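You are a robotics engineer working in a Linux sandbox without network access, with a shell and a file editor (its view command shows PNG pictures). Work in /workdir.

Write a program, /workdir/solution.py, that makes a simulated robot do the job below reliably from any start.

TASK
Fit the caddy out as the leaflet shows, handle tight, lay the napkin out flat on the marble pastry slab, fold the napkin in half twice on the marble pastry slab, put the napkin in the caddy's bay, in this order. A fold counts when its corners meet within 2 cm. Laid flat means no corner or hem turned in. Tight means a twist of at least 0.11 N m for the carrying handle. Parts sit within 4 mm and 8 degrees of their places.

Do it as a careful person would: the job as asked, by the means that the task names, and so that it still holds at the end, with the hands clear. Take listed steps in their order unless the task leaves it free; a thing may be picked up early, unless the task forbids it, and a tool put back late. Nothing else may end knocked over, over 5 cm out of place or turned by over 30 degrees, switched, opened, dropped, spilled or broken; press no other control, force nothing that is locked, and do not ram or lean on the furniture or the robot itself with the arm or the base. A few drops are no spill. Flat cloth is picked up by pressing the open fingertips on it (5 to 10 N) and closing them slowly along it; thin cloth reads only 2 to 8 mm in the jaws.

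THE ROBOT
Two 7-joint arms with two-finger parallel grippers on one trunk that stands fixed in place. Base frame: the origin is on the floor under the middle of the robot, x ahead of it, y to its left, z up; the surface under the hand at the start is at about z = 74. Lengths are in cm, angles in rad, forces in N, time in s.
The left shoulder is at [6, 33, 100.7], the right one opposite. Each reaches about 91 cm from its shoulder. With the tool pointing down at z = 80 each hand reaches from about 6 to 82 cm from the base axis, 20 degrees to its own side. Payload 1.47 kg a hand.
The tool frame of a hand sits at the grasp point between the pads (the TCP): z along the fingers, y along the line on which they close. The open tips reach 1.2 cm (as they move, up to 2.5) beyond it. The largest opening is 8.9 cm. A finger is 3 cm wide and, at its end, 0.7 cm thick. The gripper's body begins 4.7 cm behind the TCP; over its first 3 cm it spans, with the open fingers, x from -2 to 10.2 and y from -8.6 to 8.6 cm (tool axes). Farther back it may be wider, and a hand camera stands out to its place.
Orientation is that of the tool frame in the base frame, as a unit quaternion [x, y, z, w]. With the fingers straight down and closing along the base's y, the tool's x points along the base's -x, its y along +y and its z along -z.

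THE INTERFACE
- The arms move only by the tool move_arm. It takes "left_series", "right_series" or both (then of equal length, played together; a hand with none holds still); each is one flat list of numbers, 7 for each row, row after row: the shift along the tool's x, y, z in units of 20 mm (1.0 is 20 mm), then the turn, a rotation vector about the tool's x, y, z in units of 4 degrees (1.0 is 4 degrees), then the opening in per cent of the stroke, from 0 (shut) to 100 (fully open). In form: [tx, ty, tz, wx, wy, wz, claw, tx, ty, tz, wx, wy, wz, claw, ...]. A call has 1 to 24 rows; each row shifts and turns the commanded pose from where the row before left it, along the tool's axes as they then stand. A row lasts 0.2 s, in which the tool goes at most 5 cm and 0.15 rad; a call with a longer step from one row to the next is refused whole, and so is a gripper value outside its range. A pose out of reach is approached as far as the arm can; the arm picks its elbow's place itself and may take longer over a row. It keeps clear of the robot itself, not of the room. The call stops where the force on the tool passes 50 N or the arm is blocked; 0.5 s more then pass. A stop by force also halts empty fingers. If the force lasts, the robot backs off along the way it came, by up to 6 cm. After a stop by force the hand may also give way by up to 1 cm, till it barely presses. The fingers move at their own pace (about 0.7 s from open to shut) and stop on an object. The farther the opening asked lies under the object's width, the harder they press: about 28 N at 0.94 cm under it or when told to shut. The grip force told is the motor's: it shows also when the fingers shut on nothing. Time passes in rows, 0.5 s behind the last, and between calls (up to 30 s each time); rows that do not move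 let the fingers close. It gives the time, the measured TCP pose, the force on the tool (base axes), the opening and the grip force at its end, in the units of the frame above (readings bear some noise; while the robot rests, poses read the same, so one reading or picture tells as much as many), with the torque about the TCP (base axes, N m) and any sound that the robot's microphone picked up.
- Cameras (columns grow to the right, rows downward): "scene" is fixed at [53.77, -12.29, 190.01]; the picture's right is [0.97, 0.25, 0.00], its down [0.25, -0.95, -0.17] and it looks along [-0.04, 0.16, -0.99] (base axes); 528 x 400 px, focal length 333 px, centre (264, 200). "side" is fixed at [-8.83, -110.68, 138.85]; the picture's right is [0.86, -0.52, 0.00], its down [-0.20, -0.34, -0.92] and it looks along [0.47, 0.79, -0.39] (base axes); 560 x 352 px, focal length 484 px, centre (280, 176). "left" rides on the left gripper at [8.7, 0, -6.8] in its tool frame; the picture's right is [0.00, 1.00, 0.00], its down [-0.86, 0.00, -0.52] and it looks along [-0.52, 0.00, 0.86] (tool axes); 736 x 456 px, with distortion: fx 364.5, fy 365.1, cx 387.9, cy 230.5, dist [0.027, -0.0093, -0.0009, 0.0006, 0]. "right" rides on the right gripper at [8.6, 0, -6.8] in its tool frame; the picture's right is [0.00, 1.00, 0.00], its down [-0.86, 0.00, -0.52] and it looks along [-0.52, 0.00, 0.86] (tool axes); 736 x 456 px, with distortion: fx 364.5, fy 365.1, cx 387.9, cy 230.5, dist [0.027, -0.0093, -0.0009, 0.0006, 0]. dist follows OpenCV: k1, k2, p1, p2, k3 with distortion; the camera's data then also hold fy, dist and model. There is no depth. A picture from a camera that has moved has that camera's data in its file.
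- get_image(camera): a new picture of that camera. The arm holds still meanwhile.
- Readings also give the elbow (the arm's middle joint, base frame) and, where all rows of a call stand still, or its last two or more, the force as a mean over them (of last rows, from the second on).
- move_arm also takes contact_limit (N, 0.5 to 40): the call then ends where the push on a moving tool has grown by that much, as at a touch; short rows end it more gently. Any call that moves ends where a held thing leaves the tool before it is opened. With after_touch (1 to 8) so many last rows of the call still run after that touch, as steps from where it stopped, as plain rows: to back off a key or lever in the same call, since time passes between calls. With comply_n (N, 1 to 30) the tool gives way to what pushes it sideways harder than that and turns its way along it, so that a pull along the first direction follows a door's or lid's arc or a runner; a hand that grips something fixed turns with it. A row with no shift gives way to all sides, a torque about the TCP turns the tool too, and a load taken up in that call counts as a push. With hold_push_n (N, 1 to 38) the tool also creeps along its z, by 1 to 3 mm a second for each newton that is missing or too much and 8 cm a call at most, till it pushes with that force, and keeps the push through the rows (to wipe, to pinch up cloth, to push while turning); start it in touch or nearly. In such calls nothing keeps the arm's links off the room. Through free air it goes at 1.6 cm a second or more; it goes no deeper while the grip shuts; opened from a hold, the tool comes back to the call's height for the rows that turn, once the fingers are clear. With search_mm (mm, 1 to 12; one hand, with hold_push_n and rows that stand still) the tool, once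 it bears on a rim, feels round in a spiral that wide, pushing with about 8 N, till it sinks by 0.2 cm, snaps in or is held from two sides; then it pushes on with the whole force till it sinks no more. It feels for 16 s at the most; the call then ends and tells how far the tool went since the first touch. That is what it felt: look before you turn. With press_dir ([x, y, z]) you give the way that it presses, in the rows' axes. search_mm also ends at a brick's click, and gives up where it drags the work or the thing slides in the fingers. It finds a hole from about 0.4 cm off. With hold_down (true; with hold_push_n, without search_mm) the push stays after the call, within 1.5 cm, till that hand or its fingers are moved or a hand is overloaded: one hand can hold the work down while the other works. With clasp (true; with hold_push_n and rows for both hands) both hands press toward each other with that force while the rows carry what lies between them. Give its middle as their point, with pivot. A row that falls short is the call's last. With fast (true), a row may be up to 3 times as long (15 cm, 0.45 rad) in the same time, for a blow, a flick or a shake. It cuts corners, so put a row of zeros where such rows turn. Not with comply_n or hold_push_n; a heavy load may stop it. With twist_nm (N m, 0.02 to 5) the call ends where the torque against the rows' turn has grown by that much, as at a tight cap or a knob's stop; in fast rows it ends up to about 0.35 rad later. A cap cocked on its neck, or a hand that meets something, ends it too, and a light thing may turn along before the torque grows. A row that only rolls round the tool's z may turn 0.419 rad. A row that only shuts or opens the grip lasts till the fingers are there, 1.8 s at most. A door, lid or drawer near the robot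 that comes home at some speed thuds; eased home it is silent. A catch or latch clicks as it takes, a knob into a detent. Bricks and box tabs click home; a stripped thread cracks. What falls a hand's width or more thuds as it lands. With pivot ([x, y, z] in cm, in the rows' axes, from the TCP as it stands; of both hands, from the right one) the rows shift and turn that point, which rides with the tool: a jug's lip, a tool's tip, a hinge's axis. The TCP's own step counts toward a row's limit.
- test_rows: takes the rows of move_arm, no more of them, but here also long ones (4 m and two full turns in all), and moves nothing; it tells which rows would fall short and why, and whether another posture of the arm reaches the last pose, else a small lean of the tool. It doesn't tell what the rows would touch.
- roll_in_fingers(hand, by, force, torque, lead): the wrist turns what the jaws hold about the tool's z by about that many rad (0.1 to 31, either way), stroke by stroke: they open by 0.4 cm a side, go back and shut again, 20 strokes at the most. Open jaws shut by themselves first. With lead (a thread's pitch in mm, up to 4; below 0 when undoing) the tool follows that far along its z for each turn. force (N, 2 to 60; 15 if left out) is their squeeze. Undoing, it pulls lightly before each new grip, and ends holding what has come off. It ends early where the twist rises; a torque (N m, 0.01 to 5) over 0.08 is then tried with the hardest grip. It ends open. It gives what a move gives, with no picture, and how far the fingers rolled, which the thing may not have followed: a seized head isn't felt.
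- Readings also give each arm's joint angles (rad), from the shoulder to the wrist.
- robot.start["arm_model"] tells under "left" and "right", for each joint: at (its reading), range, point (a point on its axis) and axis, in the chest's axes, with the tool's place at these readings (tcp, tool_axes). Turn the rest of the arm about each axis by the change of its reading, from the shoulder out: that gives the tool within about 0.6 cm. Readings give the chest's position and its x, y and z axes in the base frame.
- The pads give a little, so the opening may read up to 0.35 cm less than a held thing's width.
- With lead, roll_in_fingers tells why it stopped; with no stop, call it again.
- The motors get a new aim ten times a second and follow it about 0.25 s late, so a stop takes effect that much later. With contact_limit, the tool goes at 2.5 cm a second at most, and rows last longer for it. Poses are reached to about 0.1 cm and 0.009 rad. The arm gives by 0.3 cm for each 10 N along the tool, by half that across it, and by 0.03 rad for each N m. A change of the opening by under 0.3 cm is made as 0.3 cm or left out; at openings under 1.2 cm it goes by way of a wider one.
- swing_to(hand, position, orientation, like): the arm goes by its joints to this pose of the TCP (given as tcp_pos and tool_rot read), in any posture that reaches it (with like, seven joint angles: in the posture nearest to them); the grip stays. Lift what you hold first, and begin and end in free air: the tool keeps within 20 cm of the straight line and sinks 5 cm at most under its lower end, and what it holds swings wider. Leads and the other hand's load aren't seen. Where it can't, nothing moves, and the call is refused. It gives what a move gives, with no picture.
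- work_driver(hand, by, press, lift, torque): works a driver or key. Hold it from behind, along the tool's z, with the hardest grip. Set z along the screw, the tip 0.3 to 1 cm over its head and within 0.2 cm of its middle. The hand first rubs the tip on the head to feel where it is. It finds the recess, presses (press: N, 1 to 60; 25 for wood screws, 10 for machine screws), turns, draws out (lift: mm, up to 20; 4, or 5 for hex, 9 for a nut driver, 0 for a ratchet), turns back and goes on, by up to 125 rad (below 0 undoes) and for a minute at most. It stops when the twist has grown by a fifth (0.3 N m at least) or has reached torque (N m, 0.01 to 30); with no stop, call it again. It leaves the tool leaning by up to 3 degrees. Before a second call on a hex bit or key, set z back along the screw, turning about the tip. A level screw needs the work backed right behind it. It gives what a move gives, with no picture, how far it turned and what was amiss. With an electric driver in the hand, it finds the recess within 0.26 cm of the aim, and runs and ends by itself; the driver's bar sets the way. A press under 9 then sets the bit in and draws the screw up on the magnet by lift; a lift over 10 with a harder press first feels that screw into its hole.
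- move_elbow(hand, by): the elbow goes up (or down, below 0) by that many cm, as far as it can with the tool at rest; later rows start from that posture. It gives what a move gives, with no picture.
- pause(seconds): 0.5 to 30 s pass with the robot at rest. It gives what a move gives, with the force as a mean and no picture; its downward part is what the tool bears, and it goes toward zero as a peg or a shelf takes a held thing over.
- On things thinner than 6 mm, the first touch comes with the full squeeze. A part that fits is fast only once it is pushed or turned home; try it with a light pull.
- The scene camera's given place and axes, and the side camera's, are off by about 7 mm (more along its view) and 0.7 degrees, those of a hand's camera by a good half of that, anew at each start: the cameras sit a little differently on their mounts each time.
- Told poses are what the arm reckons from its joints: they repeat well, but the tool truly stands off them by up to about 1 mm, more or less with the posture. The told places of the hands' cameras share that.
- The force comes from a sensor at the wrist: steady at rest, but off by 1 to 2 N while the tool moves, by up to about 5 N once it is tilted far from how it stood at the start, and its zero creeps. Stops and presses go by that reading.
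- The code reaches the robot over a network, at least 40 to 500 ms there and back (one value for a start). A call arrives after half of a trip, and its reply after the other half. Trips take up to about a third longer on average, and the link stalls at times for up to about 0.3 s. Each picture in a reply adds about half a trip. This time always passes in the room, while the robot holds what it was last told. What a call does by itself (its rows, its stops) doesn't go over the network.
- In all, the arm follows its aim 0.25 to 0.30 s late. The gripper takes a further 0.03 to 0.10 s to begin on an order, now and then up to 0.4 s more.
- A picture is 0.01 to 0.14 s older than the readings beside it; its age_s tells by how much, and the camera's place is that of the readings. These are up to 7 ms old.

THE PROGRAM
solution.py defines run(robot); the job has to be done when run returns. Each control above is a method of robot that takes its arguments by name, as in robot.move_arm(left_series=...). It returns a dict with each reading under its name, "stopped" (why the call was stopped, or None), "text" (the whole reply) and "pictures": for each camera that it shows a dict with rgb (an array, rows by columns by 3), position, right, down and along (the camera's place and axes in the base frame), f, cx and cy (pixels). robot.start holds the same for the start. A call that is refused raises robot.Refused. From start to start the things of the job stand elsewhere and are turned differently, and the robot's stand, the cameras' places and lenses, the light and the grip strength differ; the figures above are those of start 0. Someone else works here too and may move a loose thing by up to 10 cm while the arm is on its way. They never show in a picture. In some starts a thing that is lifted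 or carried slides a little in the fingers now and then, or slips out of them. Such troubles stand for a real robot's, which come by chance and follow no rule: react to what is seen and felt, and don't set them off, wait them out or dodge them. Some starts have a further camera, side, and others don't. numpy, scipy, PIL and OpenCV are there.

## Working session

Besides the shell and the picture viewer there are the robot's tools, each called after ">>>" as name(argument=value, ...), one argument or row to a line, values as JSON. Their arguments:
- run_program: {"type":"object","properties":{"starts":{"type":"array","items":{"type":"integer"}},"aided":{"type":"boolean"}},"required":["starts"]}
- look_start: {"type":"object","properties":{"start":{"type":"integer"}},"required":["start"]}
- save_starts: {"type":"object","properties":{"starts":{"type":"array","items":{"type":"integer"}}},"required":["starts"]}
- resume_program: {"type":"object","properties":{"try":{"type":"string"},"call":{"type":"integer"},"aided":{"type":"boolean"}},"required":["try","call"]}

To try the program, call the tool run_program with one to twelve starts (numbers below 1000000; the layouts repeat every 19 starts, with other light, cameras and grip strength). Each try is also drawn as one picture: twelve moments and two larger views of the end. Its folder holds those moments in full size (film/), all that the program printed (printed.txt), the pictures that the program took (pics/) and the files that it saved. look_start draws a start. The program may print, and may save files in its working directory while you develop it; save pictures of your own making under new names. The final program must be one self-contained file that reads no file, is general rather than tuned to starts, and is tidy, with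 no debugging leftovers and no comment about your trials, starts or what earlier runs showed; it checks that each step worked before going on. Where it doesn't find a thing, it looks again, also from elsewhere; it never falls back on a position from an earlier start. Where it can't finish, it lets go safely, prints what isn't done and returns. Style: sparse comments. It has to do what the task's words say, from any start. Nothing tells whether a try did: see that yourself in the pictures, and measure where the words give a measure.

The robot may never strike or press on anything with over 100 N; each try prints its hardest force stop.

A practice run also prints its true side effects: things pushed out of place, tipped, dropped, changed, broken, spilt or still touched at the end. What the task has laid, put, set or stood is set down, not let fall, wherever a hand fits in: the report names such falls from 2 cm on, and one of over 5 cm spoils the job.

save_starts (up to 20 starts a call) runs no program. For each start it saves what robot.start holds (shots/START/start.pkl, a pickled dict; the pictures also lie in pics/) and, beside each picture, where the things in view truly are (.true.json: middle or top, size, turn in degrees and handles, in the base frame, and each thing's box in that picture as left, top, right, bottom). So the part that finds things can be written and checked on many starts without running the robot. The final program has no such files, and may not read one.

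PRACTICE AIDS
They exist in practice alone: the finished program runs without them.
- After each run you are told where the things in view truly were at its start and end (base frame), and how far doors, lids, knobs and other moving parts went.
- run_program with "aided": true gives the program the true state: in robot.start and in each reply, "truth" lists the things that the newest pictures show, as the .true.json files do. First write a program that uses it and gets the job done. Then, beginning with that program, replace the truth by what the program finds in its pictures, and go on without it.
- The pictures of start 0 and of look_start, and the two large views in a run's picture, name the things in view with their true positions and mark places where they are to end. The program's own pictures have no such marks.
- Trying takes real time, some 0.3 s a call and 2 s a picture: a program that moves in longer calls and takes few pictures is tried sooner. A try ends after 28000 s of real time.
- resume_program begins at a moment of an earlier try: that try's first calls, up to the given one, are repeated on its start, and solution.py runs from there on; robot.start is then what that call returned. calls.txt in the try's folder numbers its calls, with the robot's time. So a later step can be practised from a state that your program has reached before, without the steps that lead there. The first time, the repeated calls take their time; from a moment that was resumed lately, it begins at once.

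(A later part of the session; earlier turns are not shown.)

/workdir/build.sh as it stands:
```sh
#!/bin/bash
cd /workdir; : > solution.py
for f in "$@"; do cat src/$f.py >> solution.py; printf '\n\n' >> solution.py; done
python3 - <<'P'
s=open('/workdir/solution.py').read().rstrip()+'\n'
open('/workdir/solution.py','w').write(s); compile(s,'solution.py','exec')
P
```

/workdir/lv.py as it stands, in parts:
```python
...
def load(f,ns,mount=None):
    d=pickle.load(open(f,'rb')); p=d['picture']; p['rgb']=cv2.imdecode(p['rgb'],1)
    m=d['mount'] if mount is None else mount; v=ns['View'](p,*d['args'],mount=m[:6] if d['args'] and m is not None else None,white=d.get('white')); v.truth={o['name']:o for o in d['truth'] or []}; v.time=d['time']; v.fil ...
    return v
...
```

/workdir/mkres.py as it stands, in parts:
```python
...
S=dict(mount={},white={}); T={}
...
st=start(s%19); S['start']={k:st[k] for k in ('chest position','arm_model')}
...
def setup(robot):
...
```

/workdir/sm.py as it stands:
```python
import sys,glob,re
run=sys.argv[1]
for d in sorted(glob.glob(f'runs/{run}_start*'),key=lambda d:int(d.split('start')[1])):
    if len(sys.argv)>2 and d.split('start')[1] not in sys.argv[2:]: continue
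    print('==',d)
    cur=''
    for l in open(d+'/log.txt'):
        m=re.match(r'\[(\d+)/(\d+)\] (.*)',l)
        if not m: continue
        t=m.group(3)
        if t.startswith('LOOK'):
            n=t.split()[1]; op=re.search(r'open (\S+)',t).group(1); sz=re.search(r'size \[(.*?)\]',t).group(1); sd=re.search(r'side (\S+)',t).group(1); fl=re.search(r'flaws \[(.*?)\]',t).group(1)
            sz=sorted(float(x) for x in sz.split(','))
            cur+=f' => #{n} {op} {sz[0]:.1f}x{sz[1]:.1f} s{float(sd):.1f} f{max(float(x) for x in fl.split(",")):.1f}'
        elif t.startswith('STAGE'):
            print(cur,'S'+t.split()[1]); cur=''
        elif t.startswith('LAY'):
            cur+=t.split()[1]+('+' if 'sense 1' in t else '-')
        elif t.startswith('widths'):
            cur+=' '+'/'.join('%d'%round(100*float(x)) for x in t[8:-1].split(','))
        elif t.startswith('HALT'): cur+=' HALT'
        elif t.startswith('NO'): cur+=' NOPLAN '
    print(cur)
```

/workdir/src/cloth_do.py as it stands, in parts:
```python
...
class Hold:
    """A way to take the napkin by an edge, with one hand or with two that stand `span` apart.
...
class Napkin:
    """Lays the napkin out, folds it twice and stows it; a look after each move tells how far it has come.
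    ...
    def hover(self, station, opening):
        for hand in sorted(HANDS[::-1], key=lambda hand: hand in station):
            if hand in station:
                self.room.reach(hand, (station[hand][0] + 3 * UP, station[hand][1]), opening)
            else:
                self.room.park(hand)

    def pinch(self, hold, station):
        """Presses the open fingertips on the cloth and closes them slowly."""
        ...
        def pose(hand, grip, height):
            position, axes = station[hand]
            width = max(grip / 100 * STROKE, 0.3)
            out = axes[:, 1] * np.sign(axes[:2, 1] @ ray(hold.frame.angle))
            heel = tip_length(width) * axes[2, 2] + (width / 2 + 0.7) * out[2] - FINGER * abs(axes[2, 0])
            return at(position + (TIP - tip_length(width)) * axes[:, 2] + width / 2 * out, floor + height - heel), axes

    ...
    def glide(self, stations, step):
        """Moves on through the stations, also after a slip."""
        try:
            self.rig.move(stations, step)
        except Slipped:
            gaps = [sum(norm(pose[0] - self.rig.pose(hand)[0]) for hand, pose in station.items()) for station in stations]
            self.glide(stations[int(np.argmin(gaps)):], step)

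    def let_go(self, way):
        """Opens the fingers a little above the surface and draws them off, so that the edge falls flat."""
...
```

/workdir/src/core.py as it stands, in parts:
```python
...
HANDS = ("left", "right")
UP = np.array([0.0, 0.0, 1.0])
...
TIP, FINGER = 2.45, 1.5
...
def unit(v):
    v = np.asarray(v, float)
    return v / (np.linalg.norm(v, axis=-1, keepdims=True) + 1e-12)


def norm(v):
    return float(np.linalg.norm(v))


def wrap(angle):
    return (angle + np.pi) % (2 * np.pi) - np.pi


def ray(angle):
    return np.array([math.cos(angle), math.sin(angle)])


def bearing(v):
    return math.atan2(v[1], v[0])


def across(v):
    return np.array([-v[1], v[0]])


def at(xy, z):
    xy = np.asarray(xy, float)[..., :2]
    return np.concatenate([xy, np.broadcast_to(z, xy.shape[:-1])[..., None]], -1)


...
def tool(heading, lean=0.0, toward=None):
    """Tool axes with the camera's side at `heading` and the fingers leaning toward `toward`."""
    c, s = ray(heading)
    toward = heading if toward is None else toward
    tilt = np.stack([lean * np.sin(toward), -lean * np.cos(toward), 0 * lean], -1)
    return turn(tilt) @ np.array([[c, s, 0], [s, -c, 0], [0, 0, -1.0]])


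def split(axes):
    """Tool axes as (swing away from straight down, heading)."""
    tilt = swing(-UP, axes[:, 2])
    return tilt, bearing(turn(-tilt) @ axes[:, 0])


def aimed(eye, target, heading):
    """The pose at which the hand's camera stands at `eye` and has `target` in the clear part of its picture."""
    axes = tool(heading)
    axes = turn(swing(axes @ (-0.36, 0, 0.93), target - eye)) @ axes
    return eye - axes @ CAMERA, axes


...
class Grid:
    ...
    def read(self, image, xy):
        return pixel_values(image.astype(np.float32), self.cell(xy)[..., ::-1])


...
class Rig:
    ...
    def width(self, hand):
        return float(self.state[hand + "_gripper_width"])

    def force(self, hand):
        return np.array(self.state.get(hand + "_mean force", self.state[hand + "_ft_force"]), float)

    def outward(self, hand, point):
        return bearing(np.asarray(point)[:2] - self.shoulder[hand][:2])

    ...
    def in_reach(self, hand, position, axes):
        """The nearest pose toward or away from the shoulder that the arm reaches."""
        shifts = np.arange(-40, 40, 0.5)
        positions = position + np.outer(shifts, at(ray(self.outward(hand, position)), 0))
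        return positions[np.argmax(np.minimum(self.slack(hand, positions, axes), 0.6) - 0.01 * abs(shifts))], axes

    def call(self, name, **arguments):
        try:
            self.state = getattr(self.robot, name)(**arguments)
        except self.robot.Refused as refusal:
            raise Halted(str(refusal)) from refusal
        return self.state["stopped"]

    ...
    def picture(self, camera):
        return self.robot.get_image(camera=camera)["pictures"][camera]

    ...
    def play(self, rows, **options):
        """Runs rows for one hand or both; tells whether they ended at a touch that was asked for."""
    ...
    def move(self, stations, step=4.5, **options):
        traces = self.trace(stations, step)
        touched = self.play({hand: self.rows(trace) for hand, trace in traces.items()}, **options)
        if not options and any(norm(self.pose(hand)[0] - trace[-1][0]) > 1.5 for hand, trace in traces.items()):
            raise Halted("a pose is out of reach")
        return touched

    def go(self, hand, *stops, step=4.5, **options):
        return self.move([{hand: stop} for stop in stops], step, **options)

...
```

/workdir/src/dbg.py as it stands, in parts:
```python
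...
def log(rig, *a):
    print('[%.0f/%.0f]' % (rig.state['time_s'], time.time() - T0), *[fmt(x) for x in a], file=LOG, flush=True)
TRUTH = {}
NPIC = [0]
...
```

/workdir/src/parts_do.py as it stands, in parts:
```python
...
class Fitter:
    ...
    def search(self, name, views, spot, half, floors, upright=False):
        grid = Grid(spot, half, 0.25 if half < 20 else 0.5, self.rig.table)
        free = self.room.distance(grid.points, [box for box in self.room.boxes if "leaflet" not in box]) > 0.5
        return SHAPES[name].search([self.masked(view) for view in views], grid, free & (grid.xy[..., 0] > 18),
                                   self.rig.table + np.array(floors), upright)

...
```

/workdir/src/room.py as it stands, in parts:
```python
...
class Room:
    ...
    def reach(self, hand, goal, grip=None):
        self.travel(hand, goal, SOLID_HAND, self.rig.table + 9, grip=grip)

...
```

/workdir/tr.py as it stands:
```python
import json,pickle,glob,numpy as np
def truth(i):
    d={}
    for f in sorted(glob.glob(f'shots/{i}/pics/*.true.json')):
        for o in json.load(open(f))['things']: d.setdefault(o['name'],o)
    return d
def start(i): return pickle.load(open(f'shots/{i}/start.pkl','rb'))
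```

View /tmp/a.png

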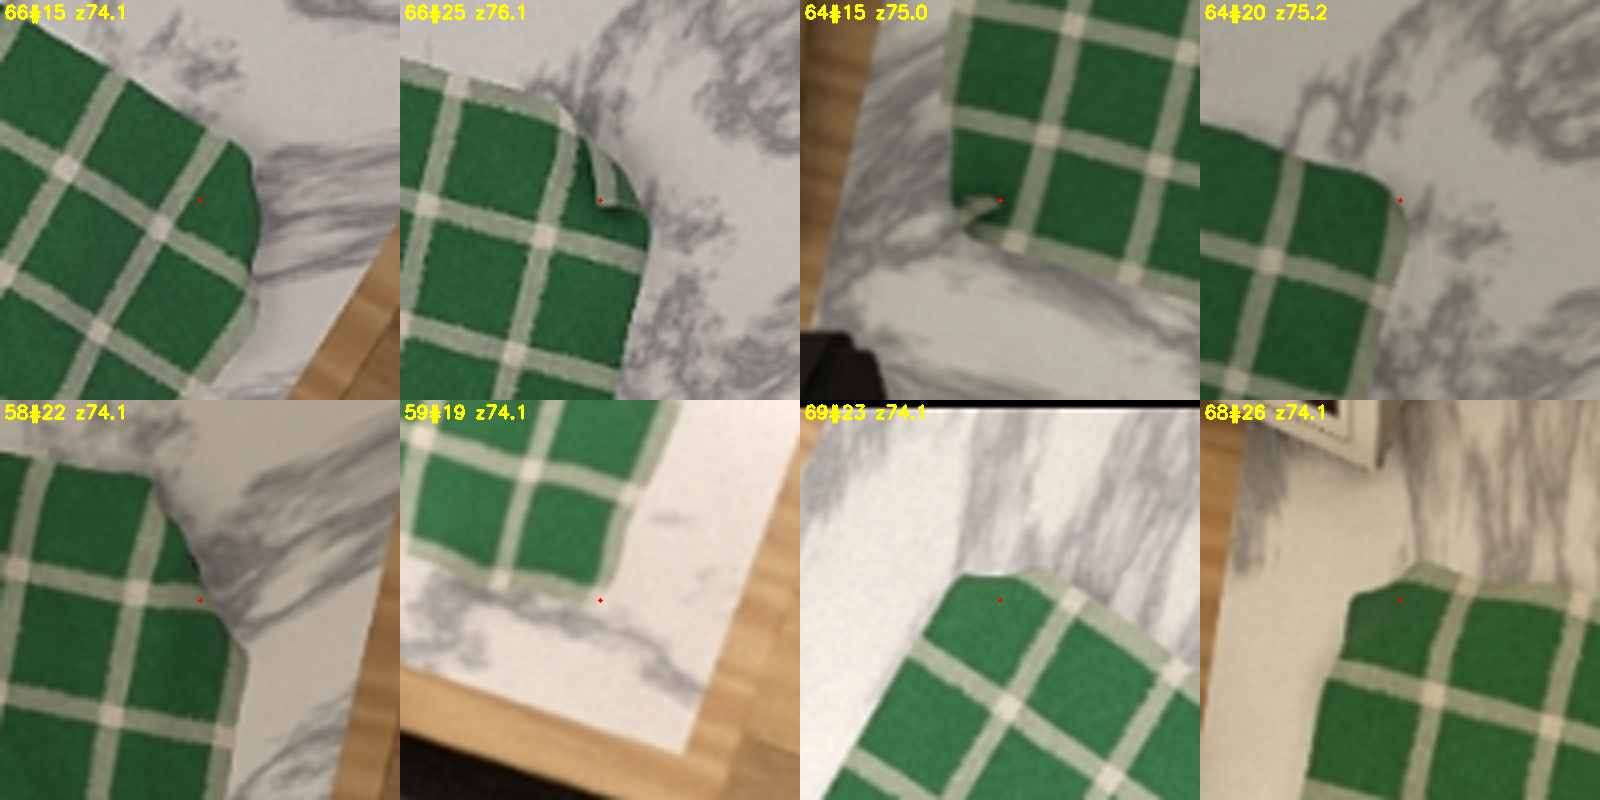

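```bash
cd /workdir; cat mkres.py x.sh src/res.py; sed -n 1,60p src/xlib.py
```

```text
import sys,pickle,glob,re,base64,numpy as np
from tr import *
run,s=sys.argv[1],int(sys.argv[2]); d=f'runs/{run}_start{s}'
S=dict(mount={},white={}); T={}
for f in sorted(glob.glob(d+'/view_*.pkl')):
    v=pickle.load(open(f,'rb')); cam=f.split('_')[-1][:-4]
    if v['mount'] is not None: S['mount'][cam]=list(map(float,v['mount']))
    if v['white'] is not None: S['white'][cam]=list(map(float,v['white']))
    S['table']=float(v['table'])
    for o in v['truth'] or []: T[o['name']]=o
S['truth']={k:{a:b for a,b in o.items() if a in('centre','top','yaw')} for k,o in T.items()}
st=start(s%19); S['start']={k:st[k] for k in ('chest position','arm_model')}
open('src/res.py','w').write('STATE = '+repr(S)+'''
def setup(robot):
    for k, v in STATE['start'].items(): robot.start.setdefault(k, v)
    rig = Rig(robot); room = Room(rig); T = STATE['truth']
    rig.mount = {k: np.array(v) for k, v in STATE['mount'].items()}; rig.white = {k: np.array(v) for k, v in STATE['white'].items()}; rig.table = STATE['table']
    slab = Rect(T['marble pastry slab']['top'], 0, SLAB); L = T['caddy leaflet']; c = T['table caddy']
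    for level in range(1, 5): room.add(f"leaflet {level}", Rect(L['centre'], np.radians(L['yaw'] + 90), (LEAFLET[0] * (1.25 - level / 4), LEAFLET[1])), 74 + LEAFLET_HEIGHT * level / 4, 0.3)
    f = Fitter.__new__(Fitter); f.rig, f.room, f.slab, f.hand, f.places, f.seated, f.top = rig, room, slab, 'left', {}, set(SHAPES), rig.table + CADDY_TOP
    f.note_caddy(Rect(c['centre'], np.radians(c['yaw']), CADDY))
    for name, shape in SHAPES.items():
        o = T.get({'handle': 'carrying handle', 'lid': 'mustard pot lid'}.get(name, name))
        if o: room.add('loose ' + name, Rect(o['centre'], 0), o['centre'][2] + shape.height / 2, shape.radius)
    return rig, room, slab, f
''')
print(S['mount'],S['table'])
./build.sh core survey room parts_see parts_do cloth_see cloth_do dbg dbgc res xlib ${1:-exp9}
STATE = {'mount': {'right': [0.2564309644541883, -0.06558710085740241, 0.3661531568534772, -0.007938833684099096, -0.003221157110301029, -0.0038185978762039293]}, 'white': {'right': [190.60174560546875, 175.87261962890625, 157.5568389892578]}, 'table': 74.04192222222223, 'truth': {'table caddy': {'centre': [49.7, 17.4, 75.9], 'yaw': -173.0}, 'salt shaker': {'centre': [47.1, 45.4, 78.3], 'yaw': 26.0}, 'pepper shaker': {'centre': [29.7, 27.0, 78.3], 'yaw': -6.0}, 'toothpick holder': {'centre': [54.3, 36.6, 78.1], 'yaw': -55.0}, 'mustard pot': {'centre': [40.3, 42.1, 77.1], 'yaw': 21.0}, 'mustard pot lid': {'centre': [48.0, 36.5, 76.3], 'yaw': -90.0}, 'carrying handle': {'centre': [54.0, 42.7, 81.1], 'yaw': -90.0}, 'napkin': {'centre': [49.2, 21.0, 76.2]}, 'marble pastry slab': {'top': [49.5, -19.5, 74.0], 'yaw': 90.0}, "caddy's bay": {'top': [49.3, 20.3, 75.6], 'yaw': -173.0}, 'small maple board': {'centre': [43.5, 25.5, 74.5], 'yaw': -90.0}, 'handle block': {'centre': [54.0, 42.7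, 75.8], 'yaw': -90.0}, 'caddy leaflet': {'centre': [80.1, 14.1, 87.3], 'yaw': -89.0}}, 'start': {'chest position': [0.01, 0.0, 100.7], 'arm_model': {'left': {'at': [1.25332, -0.7182, -0.69516, 2.14484, -0.4379, 1.5879, -2.45777], 'range': [[-3.05433, 3.05433], [-2.02458, 2.05949], [-3.05433, 3.05433], [-0.05236, 3.15905], [-3.05433, 3.05433], [-1.65806, 3.10669], [-3.05433, 3.05433]], 'point': [[6.0, 33.0, 0.0], [6.0, 33.0, 0.0], [-0.02, 51.32, 22.06], [4.12, 49.48, 24.71], [32.62, 30.41, 32.27], [32.62, 30.41, 32.27], [38.51, 25.63, 22.56]], 'axis': [[0.0, 0.0, -1.0], [0.95, 0.3122, 0.0], [0.2055, -0.6252, -0.753], [0.5789, 0.698, -0.4215], [-0.7742, 0.6328, -0.0155], [0.6328, 0.7743, 0.0028], [-0.0006, -0.0031, 1.0]], 'slides': [False, False, False, False, False, False, False], 'tcp': [38.52, 25.68, 7.58], 'tool_axes': [[-1.0, 0.0014, -0.0006], [0.0014, 1.0, 0.0031], [0.0006, 0.0031, -1.0]]}, 'right': {'at': [0.88837, -0.31189, -0.22585, 2.04081, -0.07173, 1.40324, -2.46091], 'range': [[-3.05433, 3.05433], [-2.02458, 2.05949], [-3.05433, 3.05433], [-0.05236, 3.15905], [-3.05433, 3.05433], [-1.65806, 3.10669], [-3.05433, 3.05433]], 'point': [[6.0, -33.0, 0.0], [6.0, -33.0, 0.0], [0.33, -39.98, 27.89], [4.32, -36.94, 29.46], [31.81, -15.19, 31.45], [31.81, -15.19, 31.45], [37.73, -10.38, 21.76]], 'axis': [[0.0, 0.0, 1.0], [-0.7761, 0.6306, 0.0], [-0.1935, -0.2381, 0.9518], [-0.622, 0.78, 0.0687], [0.7641, 0.6238, -0.1645], [-0.6326, 0.7745, -0.0019], [0.0029, -0.0001, -1.0]], 'slides': [False, False, False, False, False, False, False], 'tcp': [37.77, -10.38, 6.78], 'tool_axes': [[-1.0, -0.0042, -0.0029], [-0.0042, 1.0, -0.0001], [0.0029, -0.0001, -1.0]]}}}}
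def setup(robot):
    for k, v in STATE['start'].items(): robot.start.setdefault(k, v)
    rig = Rig(robot); room = Room(rig); T = STATE['truth']
    rig.mount = {k: np.array(v) for k, v in STATE['mount'].items()}; rig.white = {k: np.array(v) for k, v in STATE['white'].items()}; rig.table = STATE['table']
    slab = Rect(T['marble pastry slab']['top'], 0, SLAB); L = T['caddy leaflet']; c = T['table caddy']
    for level in range(1, 5): room.add(f"leaflet {level}", Rect(L['centre'], np.radians(L['yaw'] + 90), (LEAFLET[0] * (1.25 - level / 4), LEAFLET[1])), 74 + LEAFLET_HEIGHT * level / 4, 0.3)
    f = Fitter.__new__(Fitter); f.rig, f.room, f.slab, f.hand, f.places, f.seated, f.top = rig, room, slab, 'left', {}, set(SHAPES), rig.table + CADDY_TOP
    f.note_caddy(Rect(c['centre'], np.radians(c['yaw']), CADDY))
    for name, shape in SHAPES.items():
        o = T.get({'handle': 'carrying handle', 'lid': 'mustard pot lid'}.get(name, name))
        if o: room.add('loose ' + name, Rect(o['centre'], 0), o['centre'][2] + shape.height / 2, shape.radius)
    return rig, room, slab, f
def snap(rig, tag, cams=('right',)):
    for c in cams: rig.picture(c)
    n = TRUTH['napkin']; q = np.array(n['own_corners'])
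    log(rig, tag, NPIC[0], [rig.width(h) for h in HANDS], 'top', n['top_z'], 'gaps', np.round(sorted(norm(a - b) for a, b in itertools.combinations(q, 2)), 1), q.tolist())
def hover(self, station, o):
    for hand in ("right", "left"):
        position, axes = station.get(hand, self.rig.parked(hand))
        self.room.reach(hand, (position + 3 * UP, axes), o)
def close(rig, station, o, force=7):
    drop = (TIP - tip_length(o * .089) - 0.3)
    rig.move([{hand: (p + drop * r[:, 2], r, o) for hand, (p, r) in station.items()}], step=1.0, contact_limit=4)
    for grips in ([o] * 4, [*np.linspace(o, 0, int(o / 6)), 0, 0]):
        rig.play({hand: [[0] * 6 + [g] for g in grips] for hand in station}, hold_push_n=force)
def grip(xy, heading, lean=0.0, z=74.04):
    r = tool(heading, abs(lean), heading + np.pi * (lean < 0)); return at(xy, z + 1.5 * abs(math.sin(lean))) - TIP * r[:, 2], r
def mover(station, floor=74.04):
    mid = at(np.mean([p + TIP * r[:, 2] for p, r in station.values()], 0), floor)
    def st(xy, z, g=0, spin=0.0, tilt=(0, 0, 0)):
        R = turn(np.array(tilt, float)) @ turn(spin * UP)
        return {hand: (at(xy, z) + R @ (p - mid), R @ r, g) for hand, (p, r) in station.items()}
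    return mid, st
def sweep(rig, station, angle, goal, hang, drag, h=3.0, on=4.0, floor=74.0, spin=0.0, back=0.0, keep=False):
    mid, st = mover(station); d = ray(angle); run = hang + drag + 3; start = goal - run * d; tilt = back * at(across(d), 0)
    rig.move([st(mid[:2], mid[2] + hang + 4), st(start, floor + hang + 4, 0, spin), st(start, floor + hang + 2.5, 0, spin)]); rig.call('pause', seconds=1.0); snap(rig, 'hang', list(station)[:1])
    rig.move([st(start + 6 * d, floor + hang - 2, 0, spin), st(goal - 6 * d, floor + h + 1.5, 0, spin, tilt), st(goal, floor + h, 0, spin, tilt)], step=3); snap(rig, 'laid', list(station)[:1])
    rig.move([st(goal, floor + h, 25, spin, tilt) | {'rows': 3}, st(goal + on * d, floor + h + 5 - 3 * back, 25, spin, tilt)], step=2)
def begin(robot):
    rig, room, slab, fitter = setup(robot)
    nap = Napkin(rig, room, slab, fitter.caddy); nap.centre = slab.centre
    return rig, nap
def frame_of(rig, angle):
    rig.picture('right'); q = np.array(TRUTH['napkin']['corners'])[:, :2]
    e = q - np.roll(q, 1, 0); a = np.angle(((e @ [1, 1j]) ** 4).sum()) / 4
    a += np.pi / 2 * round(wrap(angle - a) / (np.pi / 2)); f = Rect(q.mean(0), a); f.size = 2 * abs(f.local(q)).mean(0); return f
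def run(robot):
    try: main(*begin(robot))
    except Exception: print(traceback.format_exc(), file=LOG, flush=True)
def nip(nap, spots, o=45, bite=2.4, force=7, n=8, lag=1):
    """spots: hand -> (edge point, inward, heading, lean)."""
    rig = nap.rig; half = o * .089 / 2
    station = {h: grip(e + (bite - half) * d, heading, lean) for h, (e, d, heading, lean) in spots.items()}
    hover(nap, station, o)
    drop = (TIP - tip_length(o * .089) - 0.3)
    rig.move([{hand: (p + drop * r[:, 2], r, o) for hand, (p, r) in station.items()}], step=1.0, contact_limit=4)
    rig.play({hand: [[0] * 6 + [o]] * 4 for hand in station}, hold_push_n=force)
    rows = {}
    for h, (e, d, _, _) in spots.items():
        sign = np.sign(station[h][1][:2, 1] @ d); step = sign * (half - 0.1) / n / 2
        shifts = [step] * n + [0] * (lag + 2); grips = [o] * lag + [*np.linspace(o, 0, n + 1)[1:]] + [0, 0]
        rows[h] = [[0, s, 0, 0, 0, 0, g] for s, g in zip(shifts, grips)]
    try: rig.play(rows, hold_push_n=force)
    except Slipped: log(rig, 'slipped in nip')
    return {h: (p + at((half - 0.1) * spots[h][1], 0), r) for h, (p, r) in station.items()}
def carry(rig, station, d, run, top, h=2.5, on=3.0, floor=74.04, back=0.0, bulge=0.3, shots=True):
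    mid, st = mover(station); tilt = back * at(across(d), 0)
    ts = np.linspace(0, 1, 13)[1:]
    zs = top * ((1 - bulge) * (1 - abs(2 * ts - 1)) + bulge * np.sin(np.pi * ts) ** 0.7); zs = np.where(ts > 0.5, h + zs * (top - h) / top, zs)
    path = [st(mid[:2] + t * run * d, floor + z, 0, 0, tilt * ramp(t, 0.4, 1)) for t, z in zip(ts, np.nan_to_num(zs, nan=h))]
    glide(rig, path[:6], 3)
    if shots: snap(rig, 'top', ['right', 'scene'])
```

```bash
cd /workdir
cat > src/xl.py <<'E'
def snap(rig, tag, cams=('right',)):
    for c in cams: rig.picture(c)
    n = TRUTH['napkin']; q = np.array(n['own_corners'])
    log(rig, tag, NPIC[0], [rig.width(h) for h in HANDS], 'top', n['top_z'], 'sides', np.round([norm(a[:2] - b[:2]) for a, b in zip(q, np.roll(q, -1, 0))], 1), 'diag', np.round([norm(q[0, :2] - q[2, :2]), norm(q[1, :2] - q[3, :2])], 1), 'z', np.round(q[:, 2] - 74, 1))
    return q
def begin(robot):
    rig, room, slab, fitter = setup(robot)
    nap = Napkin(rig, room, slab, fitter.caddy); nap.centre = slab.centre
    return rig, nap
def run(robot):
    try: main(*begin(robot))
    except Exception: print(traceback.format_exc(), file=LOG, flush=True)
def grip(rig, hand, xy, close, z=None):
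    heading = bearing(close) + np.pi / 2
    if abs(wrap(heading - rig.outward(hand, xy))) > np.pi / 2: heading += np.pi
    r = tool(heading); return at(xy, rig.table if z is None else z) - TIP * r[:, 2], r
def peek(nap, xy, tag, hand='right'):
    out = ray(nap.rig.outward(hand, xy))
    nap.room.reach(hand, nap.rig.in_reach(hand, *aimed(at(xy - 4 * out, 74 + 20), at(xy, 74), bearing(out))), 100)
    nap.rig.call('pause', seconds=0.5); return snap(nap.rig, tag, (hand,))
def nip(nap, xy, close, lift=5, wait=4, o=45, way=(0, 0), hand='right'):
    rig = nap.rig; st = {hand: grip(rig, hand, xy, close)}
    nap.pinch(Hold('', xy, close, 0, opening=o), st); w = rig.width(hand)
    nap.glide([{hand: (st[hand][0] + lift * UP, st[hand][1])}], 3); rig.call('pause', seconds=wait)
    log(rig, 'nip', w, rig.width(hand))
    nap.glide([{hand: (st[hand][0] + 2 * UP, st[hand][1])}], 3); nap.let_go(np.array(way, float))
def iron(nap, xy, close, o=80, force=5, hand='right'):
    rig = nap.rig; st = {hand: grip(rig, hand, xy, close)}
    nap.hover(st, 3)
    rig.move([{hand: (st[hand][0] - 0.1 * UP, st[hand][1])}], step=1.0, contact_limit=4)
    for grips in ([3] * 3, [*np.linspace(3, o, 14), o, o, o]):
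        with suppress(Slipped): rig.play({hand: [[0] * 6 + [g] for g in grips]}, hold_push_n=force)
    log(rig, 'iron', rig.force(hand), rig.pose(hand)[0])
    rig.go(hand, (st[hand][0] + 5 * UP, None))
E
cat > src/e1.py <<'E'
def main(rig, nap):
    q = snap(rig, 'start')[:, :2]; mid = q.mean(0); log(rig, q)
    order = np.argsort(q[:, 1] * 3 + q[:, 0])   # near right, far right, near left, far left
    a, b, c, d = q[order]
    peek(nap, a, 'a before'); out = unit(a - mid)
    nip(nap, a - 2.0 * out, out, way=out); peek(nap, a, 'a tip pinched')
    iron(nap, a - 5.5 * out, out, 100); peek(nap, a, 'a ironed')
    q = snap(rig, 'now')[:, :2]; a, b, c, d = q[order]; out = unit(b - mid)
    nip(nap, b - 3.5 * out, across(out), way=out); peek(nap, b, 'b diagonal ridge')
    iron(nap, b - 2.5 * out, across(out), 40); peek(nap, b, 'b ironed')
    q = snap(rig, 'now')[:, :2]; a, b, c, d = q[order]; w = unit(a - c); inward = unit(d - c); p = c + 6 * w + 1.0 * inward
    nip(nap, p, w, way=-inward); peek(nap, p, 'c hem pinched')
    iron(nap, p, w, 60); peek(nap, p, 'c ironed')
E
cat > x.sh <<'E'
./build.sh core survey room parts_see parts_do cloth_see cloth_do dbg dbgc res xl ${1:-e1}
E
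python mkres.py 013 57 2>&1 | tail -1 | cut -c1-200; git status 2>/dev/null | head -2; ./x.sh e1
```

```text
{'right': [0.2564309644541883, -0.06558710085740241, 0.3661531568534772, -0.007938833684099096, -0.003221157110301029, -0.0038185978762039293]} 74.04192222222223
```

>>> resume_program(
  try="013_start57",
  call=178,
  aided=true,
)

```text
start 57: the program ran to its end; ended at 491 s after 0 calls; force stops 0; side effects: none; picture: runs/045_start57/film.png
truly, at the start (base frame, cm): table caddy middle [49.7, 17.4, 75.9], turned -173.0 degrees; salt shaker middle [47.1, 45.4, 78.3], turned 26.0 degrees; pepper shaker middle [29.7, 27.0, 78.3], turned -6.0 degrees; toothpick holder middle [54.3, 36.6, 78.1], turned -55.0 degrees; mustard pot middle [40.3, 42.1, 77.1], turned 21.0 degrees; mustard pot lid middle [48.0, 36.5, 76.3], turned -90.0 degrees; carrying handle middle [54.0, 42.7, 81.1], turned -90.0 degrees; napkin middle [59.7, -26.4, 75.8], its own corners [[60.0, -35.2, 74.1], [51.9, -27.5, 74.2], [65.6, -15.0, 74.1], [74.9, -27.7, 74.1]], 31% lying open; marble pastry slab top [49.5, -19.5, 74.0], turned 90.0 degrees; caddy's bay top [49.3, 20.3, 75.6], turned -173.0 degrees; small maple board middle [43.5, 25.5, 74.5], turned -90.0 degrees; handle block middle [54.0, 42.7, 75.8], turned -90.0 degrees; caddy leaflet middle [80.1, 14.1, 87.3], turned -89.0 degrees
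truly, at the end (base frame, cm): table caddy middle [49.7, 17.4, 75.9], turned -173.0 degrees; salt shaker middle [47.1, 45.4, 78.3], turned 26.0 degrees; pepper shaker middle [29.7, 27.0, 78.3], turned -6.0 degrees; toothpick holder middle [54.3, 36.6, 78.1], turned -55.0 degrees; mustard pot middle [40.3, 42.1, 77.1], turned 21.0 degrees; mustard pot lid middle [48.0, 36.5, 76.3], turned -90.0 degrees; carrying handle middle [54.0, 42.7, 81.1], turned -90.0 degrees; napkin middle [47.5, -19.9, 74.2], its own corners [[63.8, -36.7, 74.1], [31.2, -36.1, 74.1], [31.1, -3.1, 74.1], [63.1, -4.1, 75.2]], 98% lying open; marble pastry slab top [49.5, -19.5, 74.0], turned 90.0 degrees; caddy's bay top [49.4, 20.3, 75.6], turned -173.0 degrees; handle block middle [54.0, 42.7, 75.8], turned -90.0 degrees; small maple board middle [43.5, 25.5, 74.5], turned -90.0 degrees
```

```bash
cd /workdir; cat runs/045_start57/log.txt; cat vm.py
```

```text
Traceback (most recent call last):
  File "solution.py", line 2130, in run
    try: main(*begin(robot))
               ~~~~~^^^^^^^
  File "solution.py", line 2126, in begin
    rig, room, slab, fitter = setup(robot)
                              ~~~~~^^^^^^^
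  File "solution.py", line 2110, in setup
    slab = Rect(T['marble pastry slab']['top'], 0, SLAB); L = T['caddy leaflet']; c = T['table caddy']
                                                              ~^^^^^^^^^^^^^^^^^
KeyError: 'caddy leaflet'

"""python vm.py RUN cols scale [ids] : montage of a run's pictures"""
import sys; from lv import *
ns=lib('core'); d=glob.glob('runs/%s*'%sys.argv[1])[0]; ims=[];L=[]
for f in sorted(glob.glob(d+'/view*')):
    n=int(f.split('view_')[1][:3])
    if len(sys.argv)>4 and str(n) not in sys.argv[4:]: continue
    v=load(f,ns); ims.append(v.rgb[:,:,::-1].copy()); L.append(f.split('view_')[1][:-4])
mont(ims,int(sys.argv[2]),'/tmp/a.png',L,float(sys.argv[3]))
```

```bash
cd /workdir; sed -i "s|^S=dict(mount={},white={}); T={}|S=dict(mount={},white={}); T=dict(truth(s%19))|" mkres.py; python mkres.py 013 57 2>&1 | tail -1 | cut -c1-100; grep -o "caddy leaflet': {[^}]*}" src/res.py; ./x.sh e1
```

```text
{'right': [0.2564309644541883, -0.06558710085740241, 0.3661531568534772, -0.007938833684099096, -0.0
```

>>> resume_program(
  try="013_start57",
  call=178,
  aided=true,
)

```text
start 57: the program ran to its end; ended at 491 s after 0 calls; force stops 0; side effects: none; picture: runs/046_start57/film.png
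truly, at the start (base frame, cm): table caddy middle [49.7, 17.4, 75.9], turned -173.0 degrees; salt shaker middle [47.1, 45.4, 78.3], turned 26.0 degrees; pepper shaker middle [29.7, 27.0, 78.3], turned -6.0 degrees; toothpick holder middle [54.3, 36.6, 78.1], turned -55.0 degrees; mustard pot middle [40.3, 42.1, 77.1], turned 21.0 degrees; mustard pot lid middle [48.0, 36.5, 76.3], turned -90.0 degrees; carrying handle middle [54.0, 42.7, 81.1], turned -90.0 degrees; napkin middle [59.7, -26.4, 75.8], its own corners [[60.0, -35.2, 74.1], [51.9, -27.5, 74.2], [65.6, -15.0, 74.1], [74.9, -27.7, 74.1]], 31% lying open; marble pastry slab top [49.5, -19.5, 74.0], turned 90.0 degrees; caddy's bay top [49.3, 20.3, 75.6], turned -173.0 degrees; small maple board middle [43.5, 25.5, 74.5], turned -90.0 degrees; handle block middle [54.0, 42.7, 75.8], turned -90.0 degrees; caddy leaflet middle [80.1, 14.1, 87.3], turned -89.0 degrees
truly, at the end (base frame, cm): table caddy middle [49.7, 17.4, 75.9], turned -173.0 degrees; salt shaker middle [47.1, 45.4, 78.3], turned 26.0 degrees; pepper shaker middle [29.7, 27.0, 78.3], turned -6.0 degrees; toothpick holder middle [54.3, 36.6, 78.1], turned -55.0 degrees; mustard pot middle [40.3, 42.1, 77.1], turned 21.0 degrees; mustard pot lid middle [48.0, 36.5, 76.3], turned -90.0 degrees; carrying handle middle [54.0, 42.7, 81.1], turned -90.0 degrees; napkin middle [47.5, -19.9, 74.2], its own corners [[63.8, -36.7, 74.1], [31.2, -36.1, 74.1], [31.1, -3.1, 74.1], [63.1, -4.1, 75.2]], 98% lying open; marble pastry slab top [49.5, -19.5, 74.0], turned 90.0 degrees; caddy's bay top [49.4, 20.3, 75.6], turned -173.0 degrees; handle block middle [54.0, 42.7, 75.8], turned -90.0 degrees; small maple board middle [43.5, 25.5, 74.5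], turned -90.0 degrees
```

```bash
cd /workdir; cat runs/046_start57/log.txt; python vm.py 046 3 0.8
```

```text
Traceback (most recent call last):
  File "solution.py", line 2130, in run
    try: main(*begin(robot))
               ~~~~~^^^^^^^
  File "solution.py", line 2126, in begin
    rig, room, slab, fitter = setup(robot)
                              ~~~~~^^^^^^^
  File "solution.py", line 2110, in setup
    slab = Rect(T['marble pastry slab']['top'], 0, SLAB); L = T['caddy leaflet']; c = T['table caddy']
                                                              ~^^^^^^^^^^^^^^^^^
KeyError: 'caddy leaflet'
Traceback (most recent call last):
  File "/workdir/vm.py", line 8, in <module>
    mont(ims,int(sys.argv[2]),'/tmp/a.png',L,float(sys.argv[3]))
    ~~~~^^^^^^^^^^^^^^^^^^^^^^^^^^^^^^^^^^^^^^^^^^^^^^^^^^^^^^^^
  File "/workdir/mont.py", line 3, in mont
    h=max(i.shape[0] for i in ims); w=max(i.shape[1] for i in ims)
ValueError: max() iterable argument is empty
```

View /tmp/a.png

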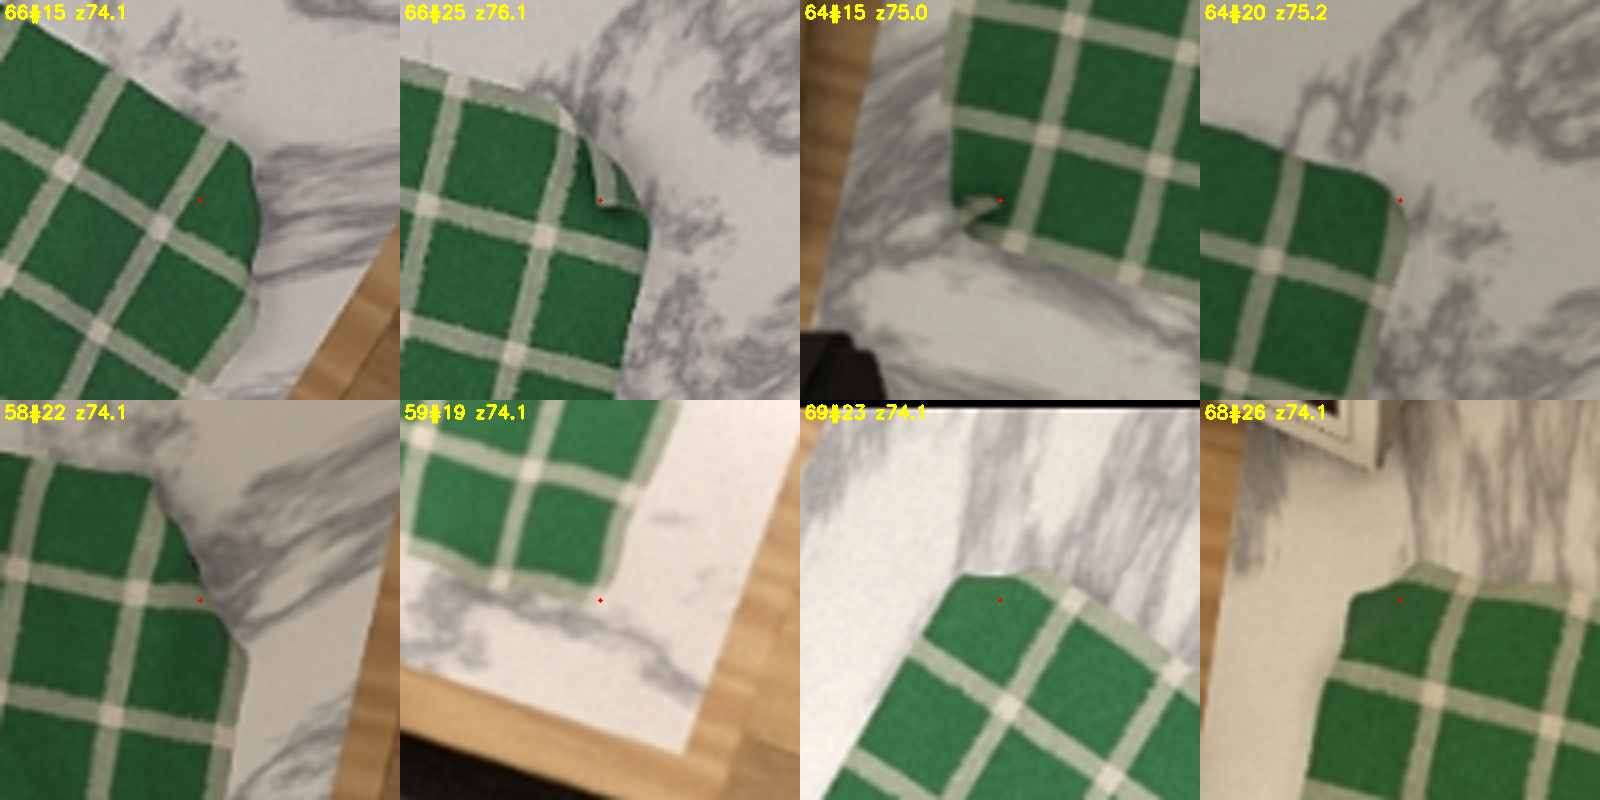

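```bash
cd /workdir; cat tr.py; python - <<'E'
from tr import *
print(list(truth(0).keys()))
E
ls runs/013_start57 | head -5; sed -n 1,4p mkres.py
```

```text
import json,pickle,glob,numpy as np
def truth(i):
    d={}
    for f in sorted(glob.glob(f'shots/{i}/pics/*.true.json')):
        for o in json.load(open(f))['things']: d.setdefault(o['name'],o)
    return d
def start(i): return pickle.load(open(f'shots/{i}/start.pkl','rb'))
['table caddy', 'salt shaker', 'pepper shaker', 'toothpick holder', 'mustard pot', 'mustard pot lid', 'carrying handle', 'napkin', 'marble pastry slab', "caddy's bay", 'small maple board', 'handle block']
calls.txt
film
film.png
log.txt
pics
import sys,pickle,glob,re,base64,numpy as np
from tr import *
run,s=sys.argv[1],int(sys.argv[2]); d=f'runs/{run}_start{s}'
S=dict(mount={},white={}); T=dict(truth(s%19))
```

```bash
cd /workdir; python - <<'E'
s=open('mkres.py').read()
s=s.replace("S=dict(mount={},white={}); T=dict(truth(s%19))","""S=dict(mount={},white={}); T=dict(truth(s%19))
for f in sorted(glob.glob(f'runs/*_start{s}/log.txt')):
    if m:=re.search(r'leaf \\[\\[(\\S+), (\\S+)\\], (\\S+)\\]',open(f).read()): T['caddy leaflet']=dict(centre=[float(m[1]),float(m[2]),87.3],yaw=float(m[3])-90)
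for f in sorted(glob.glob(f'runs/*_start{s}/view_00[1-9]*.pkl')):
    v=pickle.load(open(f,'rb')); cam=f.split('_')[-1][:-4]
    if v['mount'] is not None: S['mount'][cam]=list(map(float,v['mount']))[:6]
    if v['white'] is not None: S['white'][cam]=list(map(float,v['white']))""")
open('mkres.py','w').write(s)
E
python mkres.py 013 57 2>&1 | tail -1 | cut -c1-400; grep -o "caddy leaflet': {[^}]*}" src/res.py; ./x.sh e1
```

```text
{'right': [0.2564309644541883, -0.06558710085740241, 0.3661531568534772, -0.007938833684099096, -0.003221157110301029, -0.0038185978762039293]} 74.04192222222223
caddy leaflet': {'centre': [80.42, 13.99, 87.3], 'yaw': -89.29}
```

>>> resume_program(
  try="013_start57",
  call=178,
  aided=true,
)

```text
start 57: the program ran to its end; ended at 547 s after 27 calls; force stops 0; side effects: none; picture: runs/047_start57/film.png
truly, at the start (base frame, cm): table caddy middle [49.7, 17.4, 75.9], turned -173.0 degrees; salt shaker middle [47.1, 45.4, 78.3], turned 26.0 degrees; pepper shaker middle [29.7, 27.0, 78.3], turned -6.0 degrees; toothpick holder middle [54.3, 36.6, 78.1], turned -55.0 degrees; mustard pot middle [40.3, 42.1, 77.1], turned 21.0 degrees; mustard pot lid middle [48.0, 36.5, 76.3], turned -90.0 degrees; carrying handle middle [54.0, 42.7, 81.1], turned -90.0 degrees; napkin middle [59.7, -26.4, 75.8], its own corners [[60.0, -35.2, 74.1], [51.9, -27.5, 74.2], [65.6, -15.0, 74.1], [74.9, -27.7, 74.1]], 31% lying open; marble pastry slab top [49.5, -19.5, 74.0], turned 90.0 degrees; caddy's bay top [49.3, 20.3, 75.6], turned -173.0 degrees; small maple board middle [43.5, 25.5, 74.5], turned -90.0 degrees; handle block middle [54.0, 42.7, 75.8], turned -90.0 degrees; caddy leaflet middle [80.1, 14.1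, 87.3], turned -89.0 degrees
truly, at the end (base frame, cm): table caddy middle [49.7, 17.4, 75.9], turned -173.0 degrees; salt shaker middle [47.1, 45.4, 78.3], turned 26.0 degrees; pepper shaker middle [29.7, 27.0, 78.3], turned -6.0 degrees; toothpick holder middle [54.3, 36.6, 78.1], turned -55.0 degrees; mustard pot middle [40.3, 42.1, 77.1], turned 21.0 degrees; mustard pot lid middle [48.0, 36.5, 76.3], turned -90.0 degrees; carrying handle middle [54.0, 42.7, 81.1], turned -90.0 degrees; napkin middle [45.6, -21.8, 74.1], its own corners [[61.7, -38.8, 74.1], [29.4, -37.2, 74.1], [29.6, -4.6, 74.1], [61.5, -6.1, 75.2]], 99% lying open; marble pastry slab top [49.5, -19.5, 74.0], turned 90.0 degrees; caddy's bay top [49.4, 20.3, 75.6], turned -173.0 degrees; handle block middle [54.0, 42.7, 75.8], turned -90.0 degrees; small maple board middle [43.5, 25.5, 74.5], turned -90.0 degrees
```

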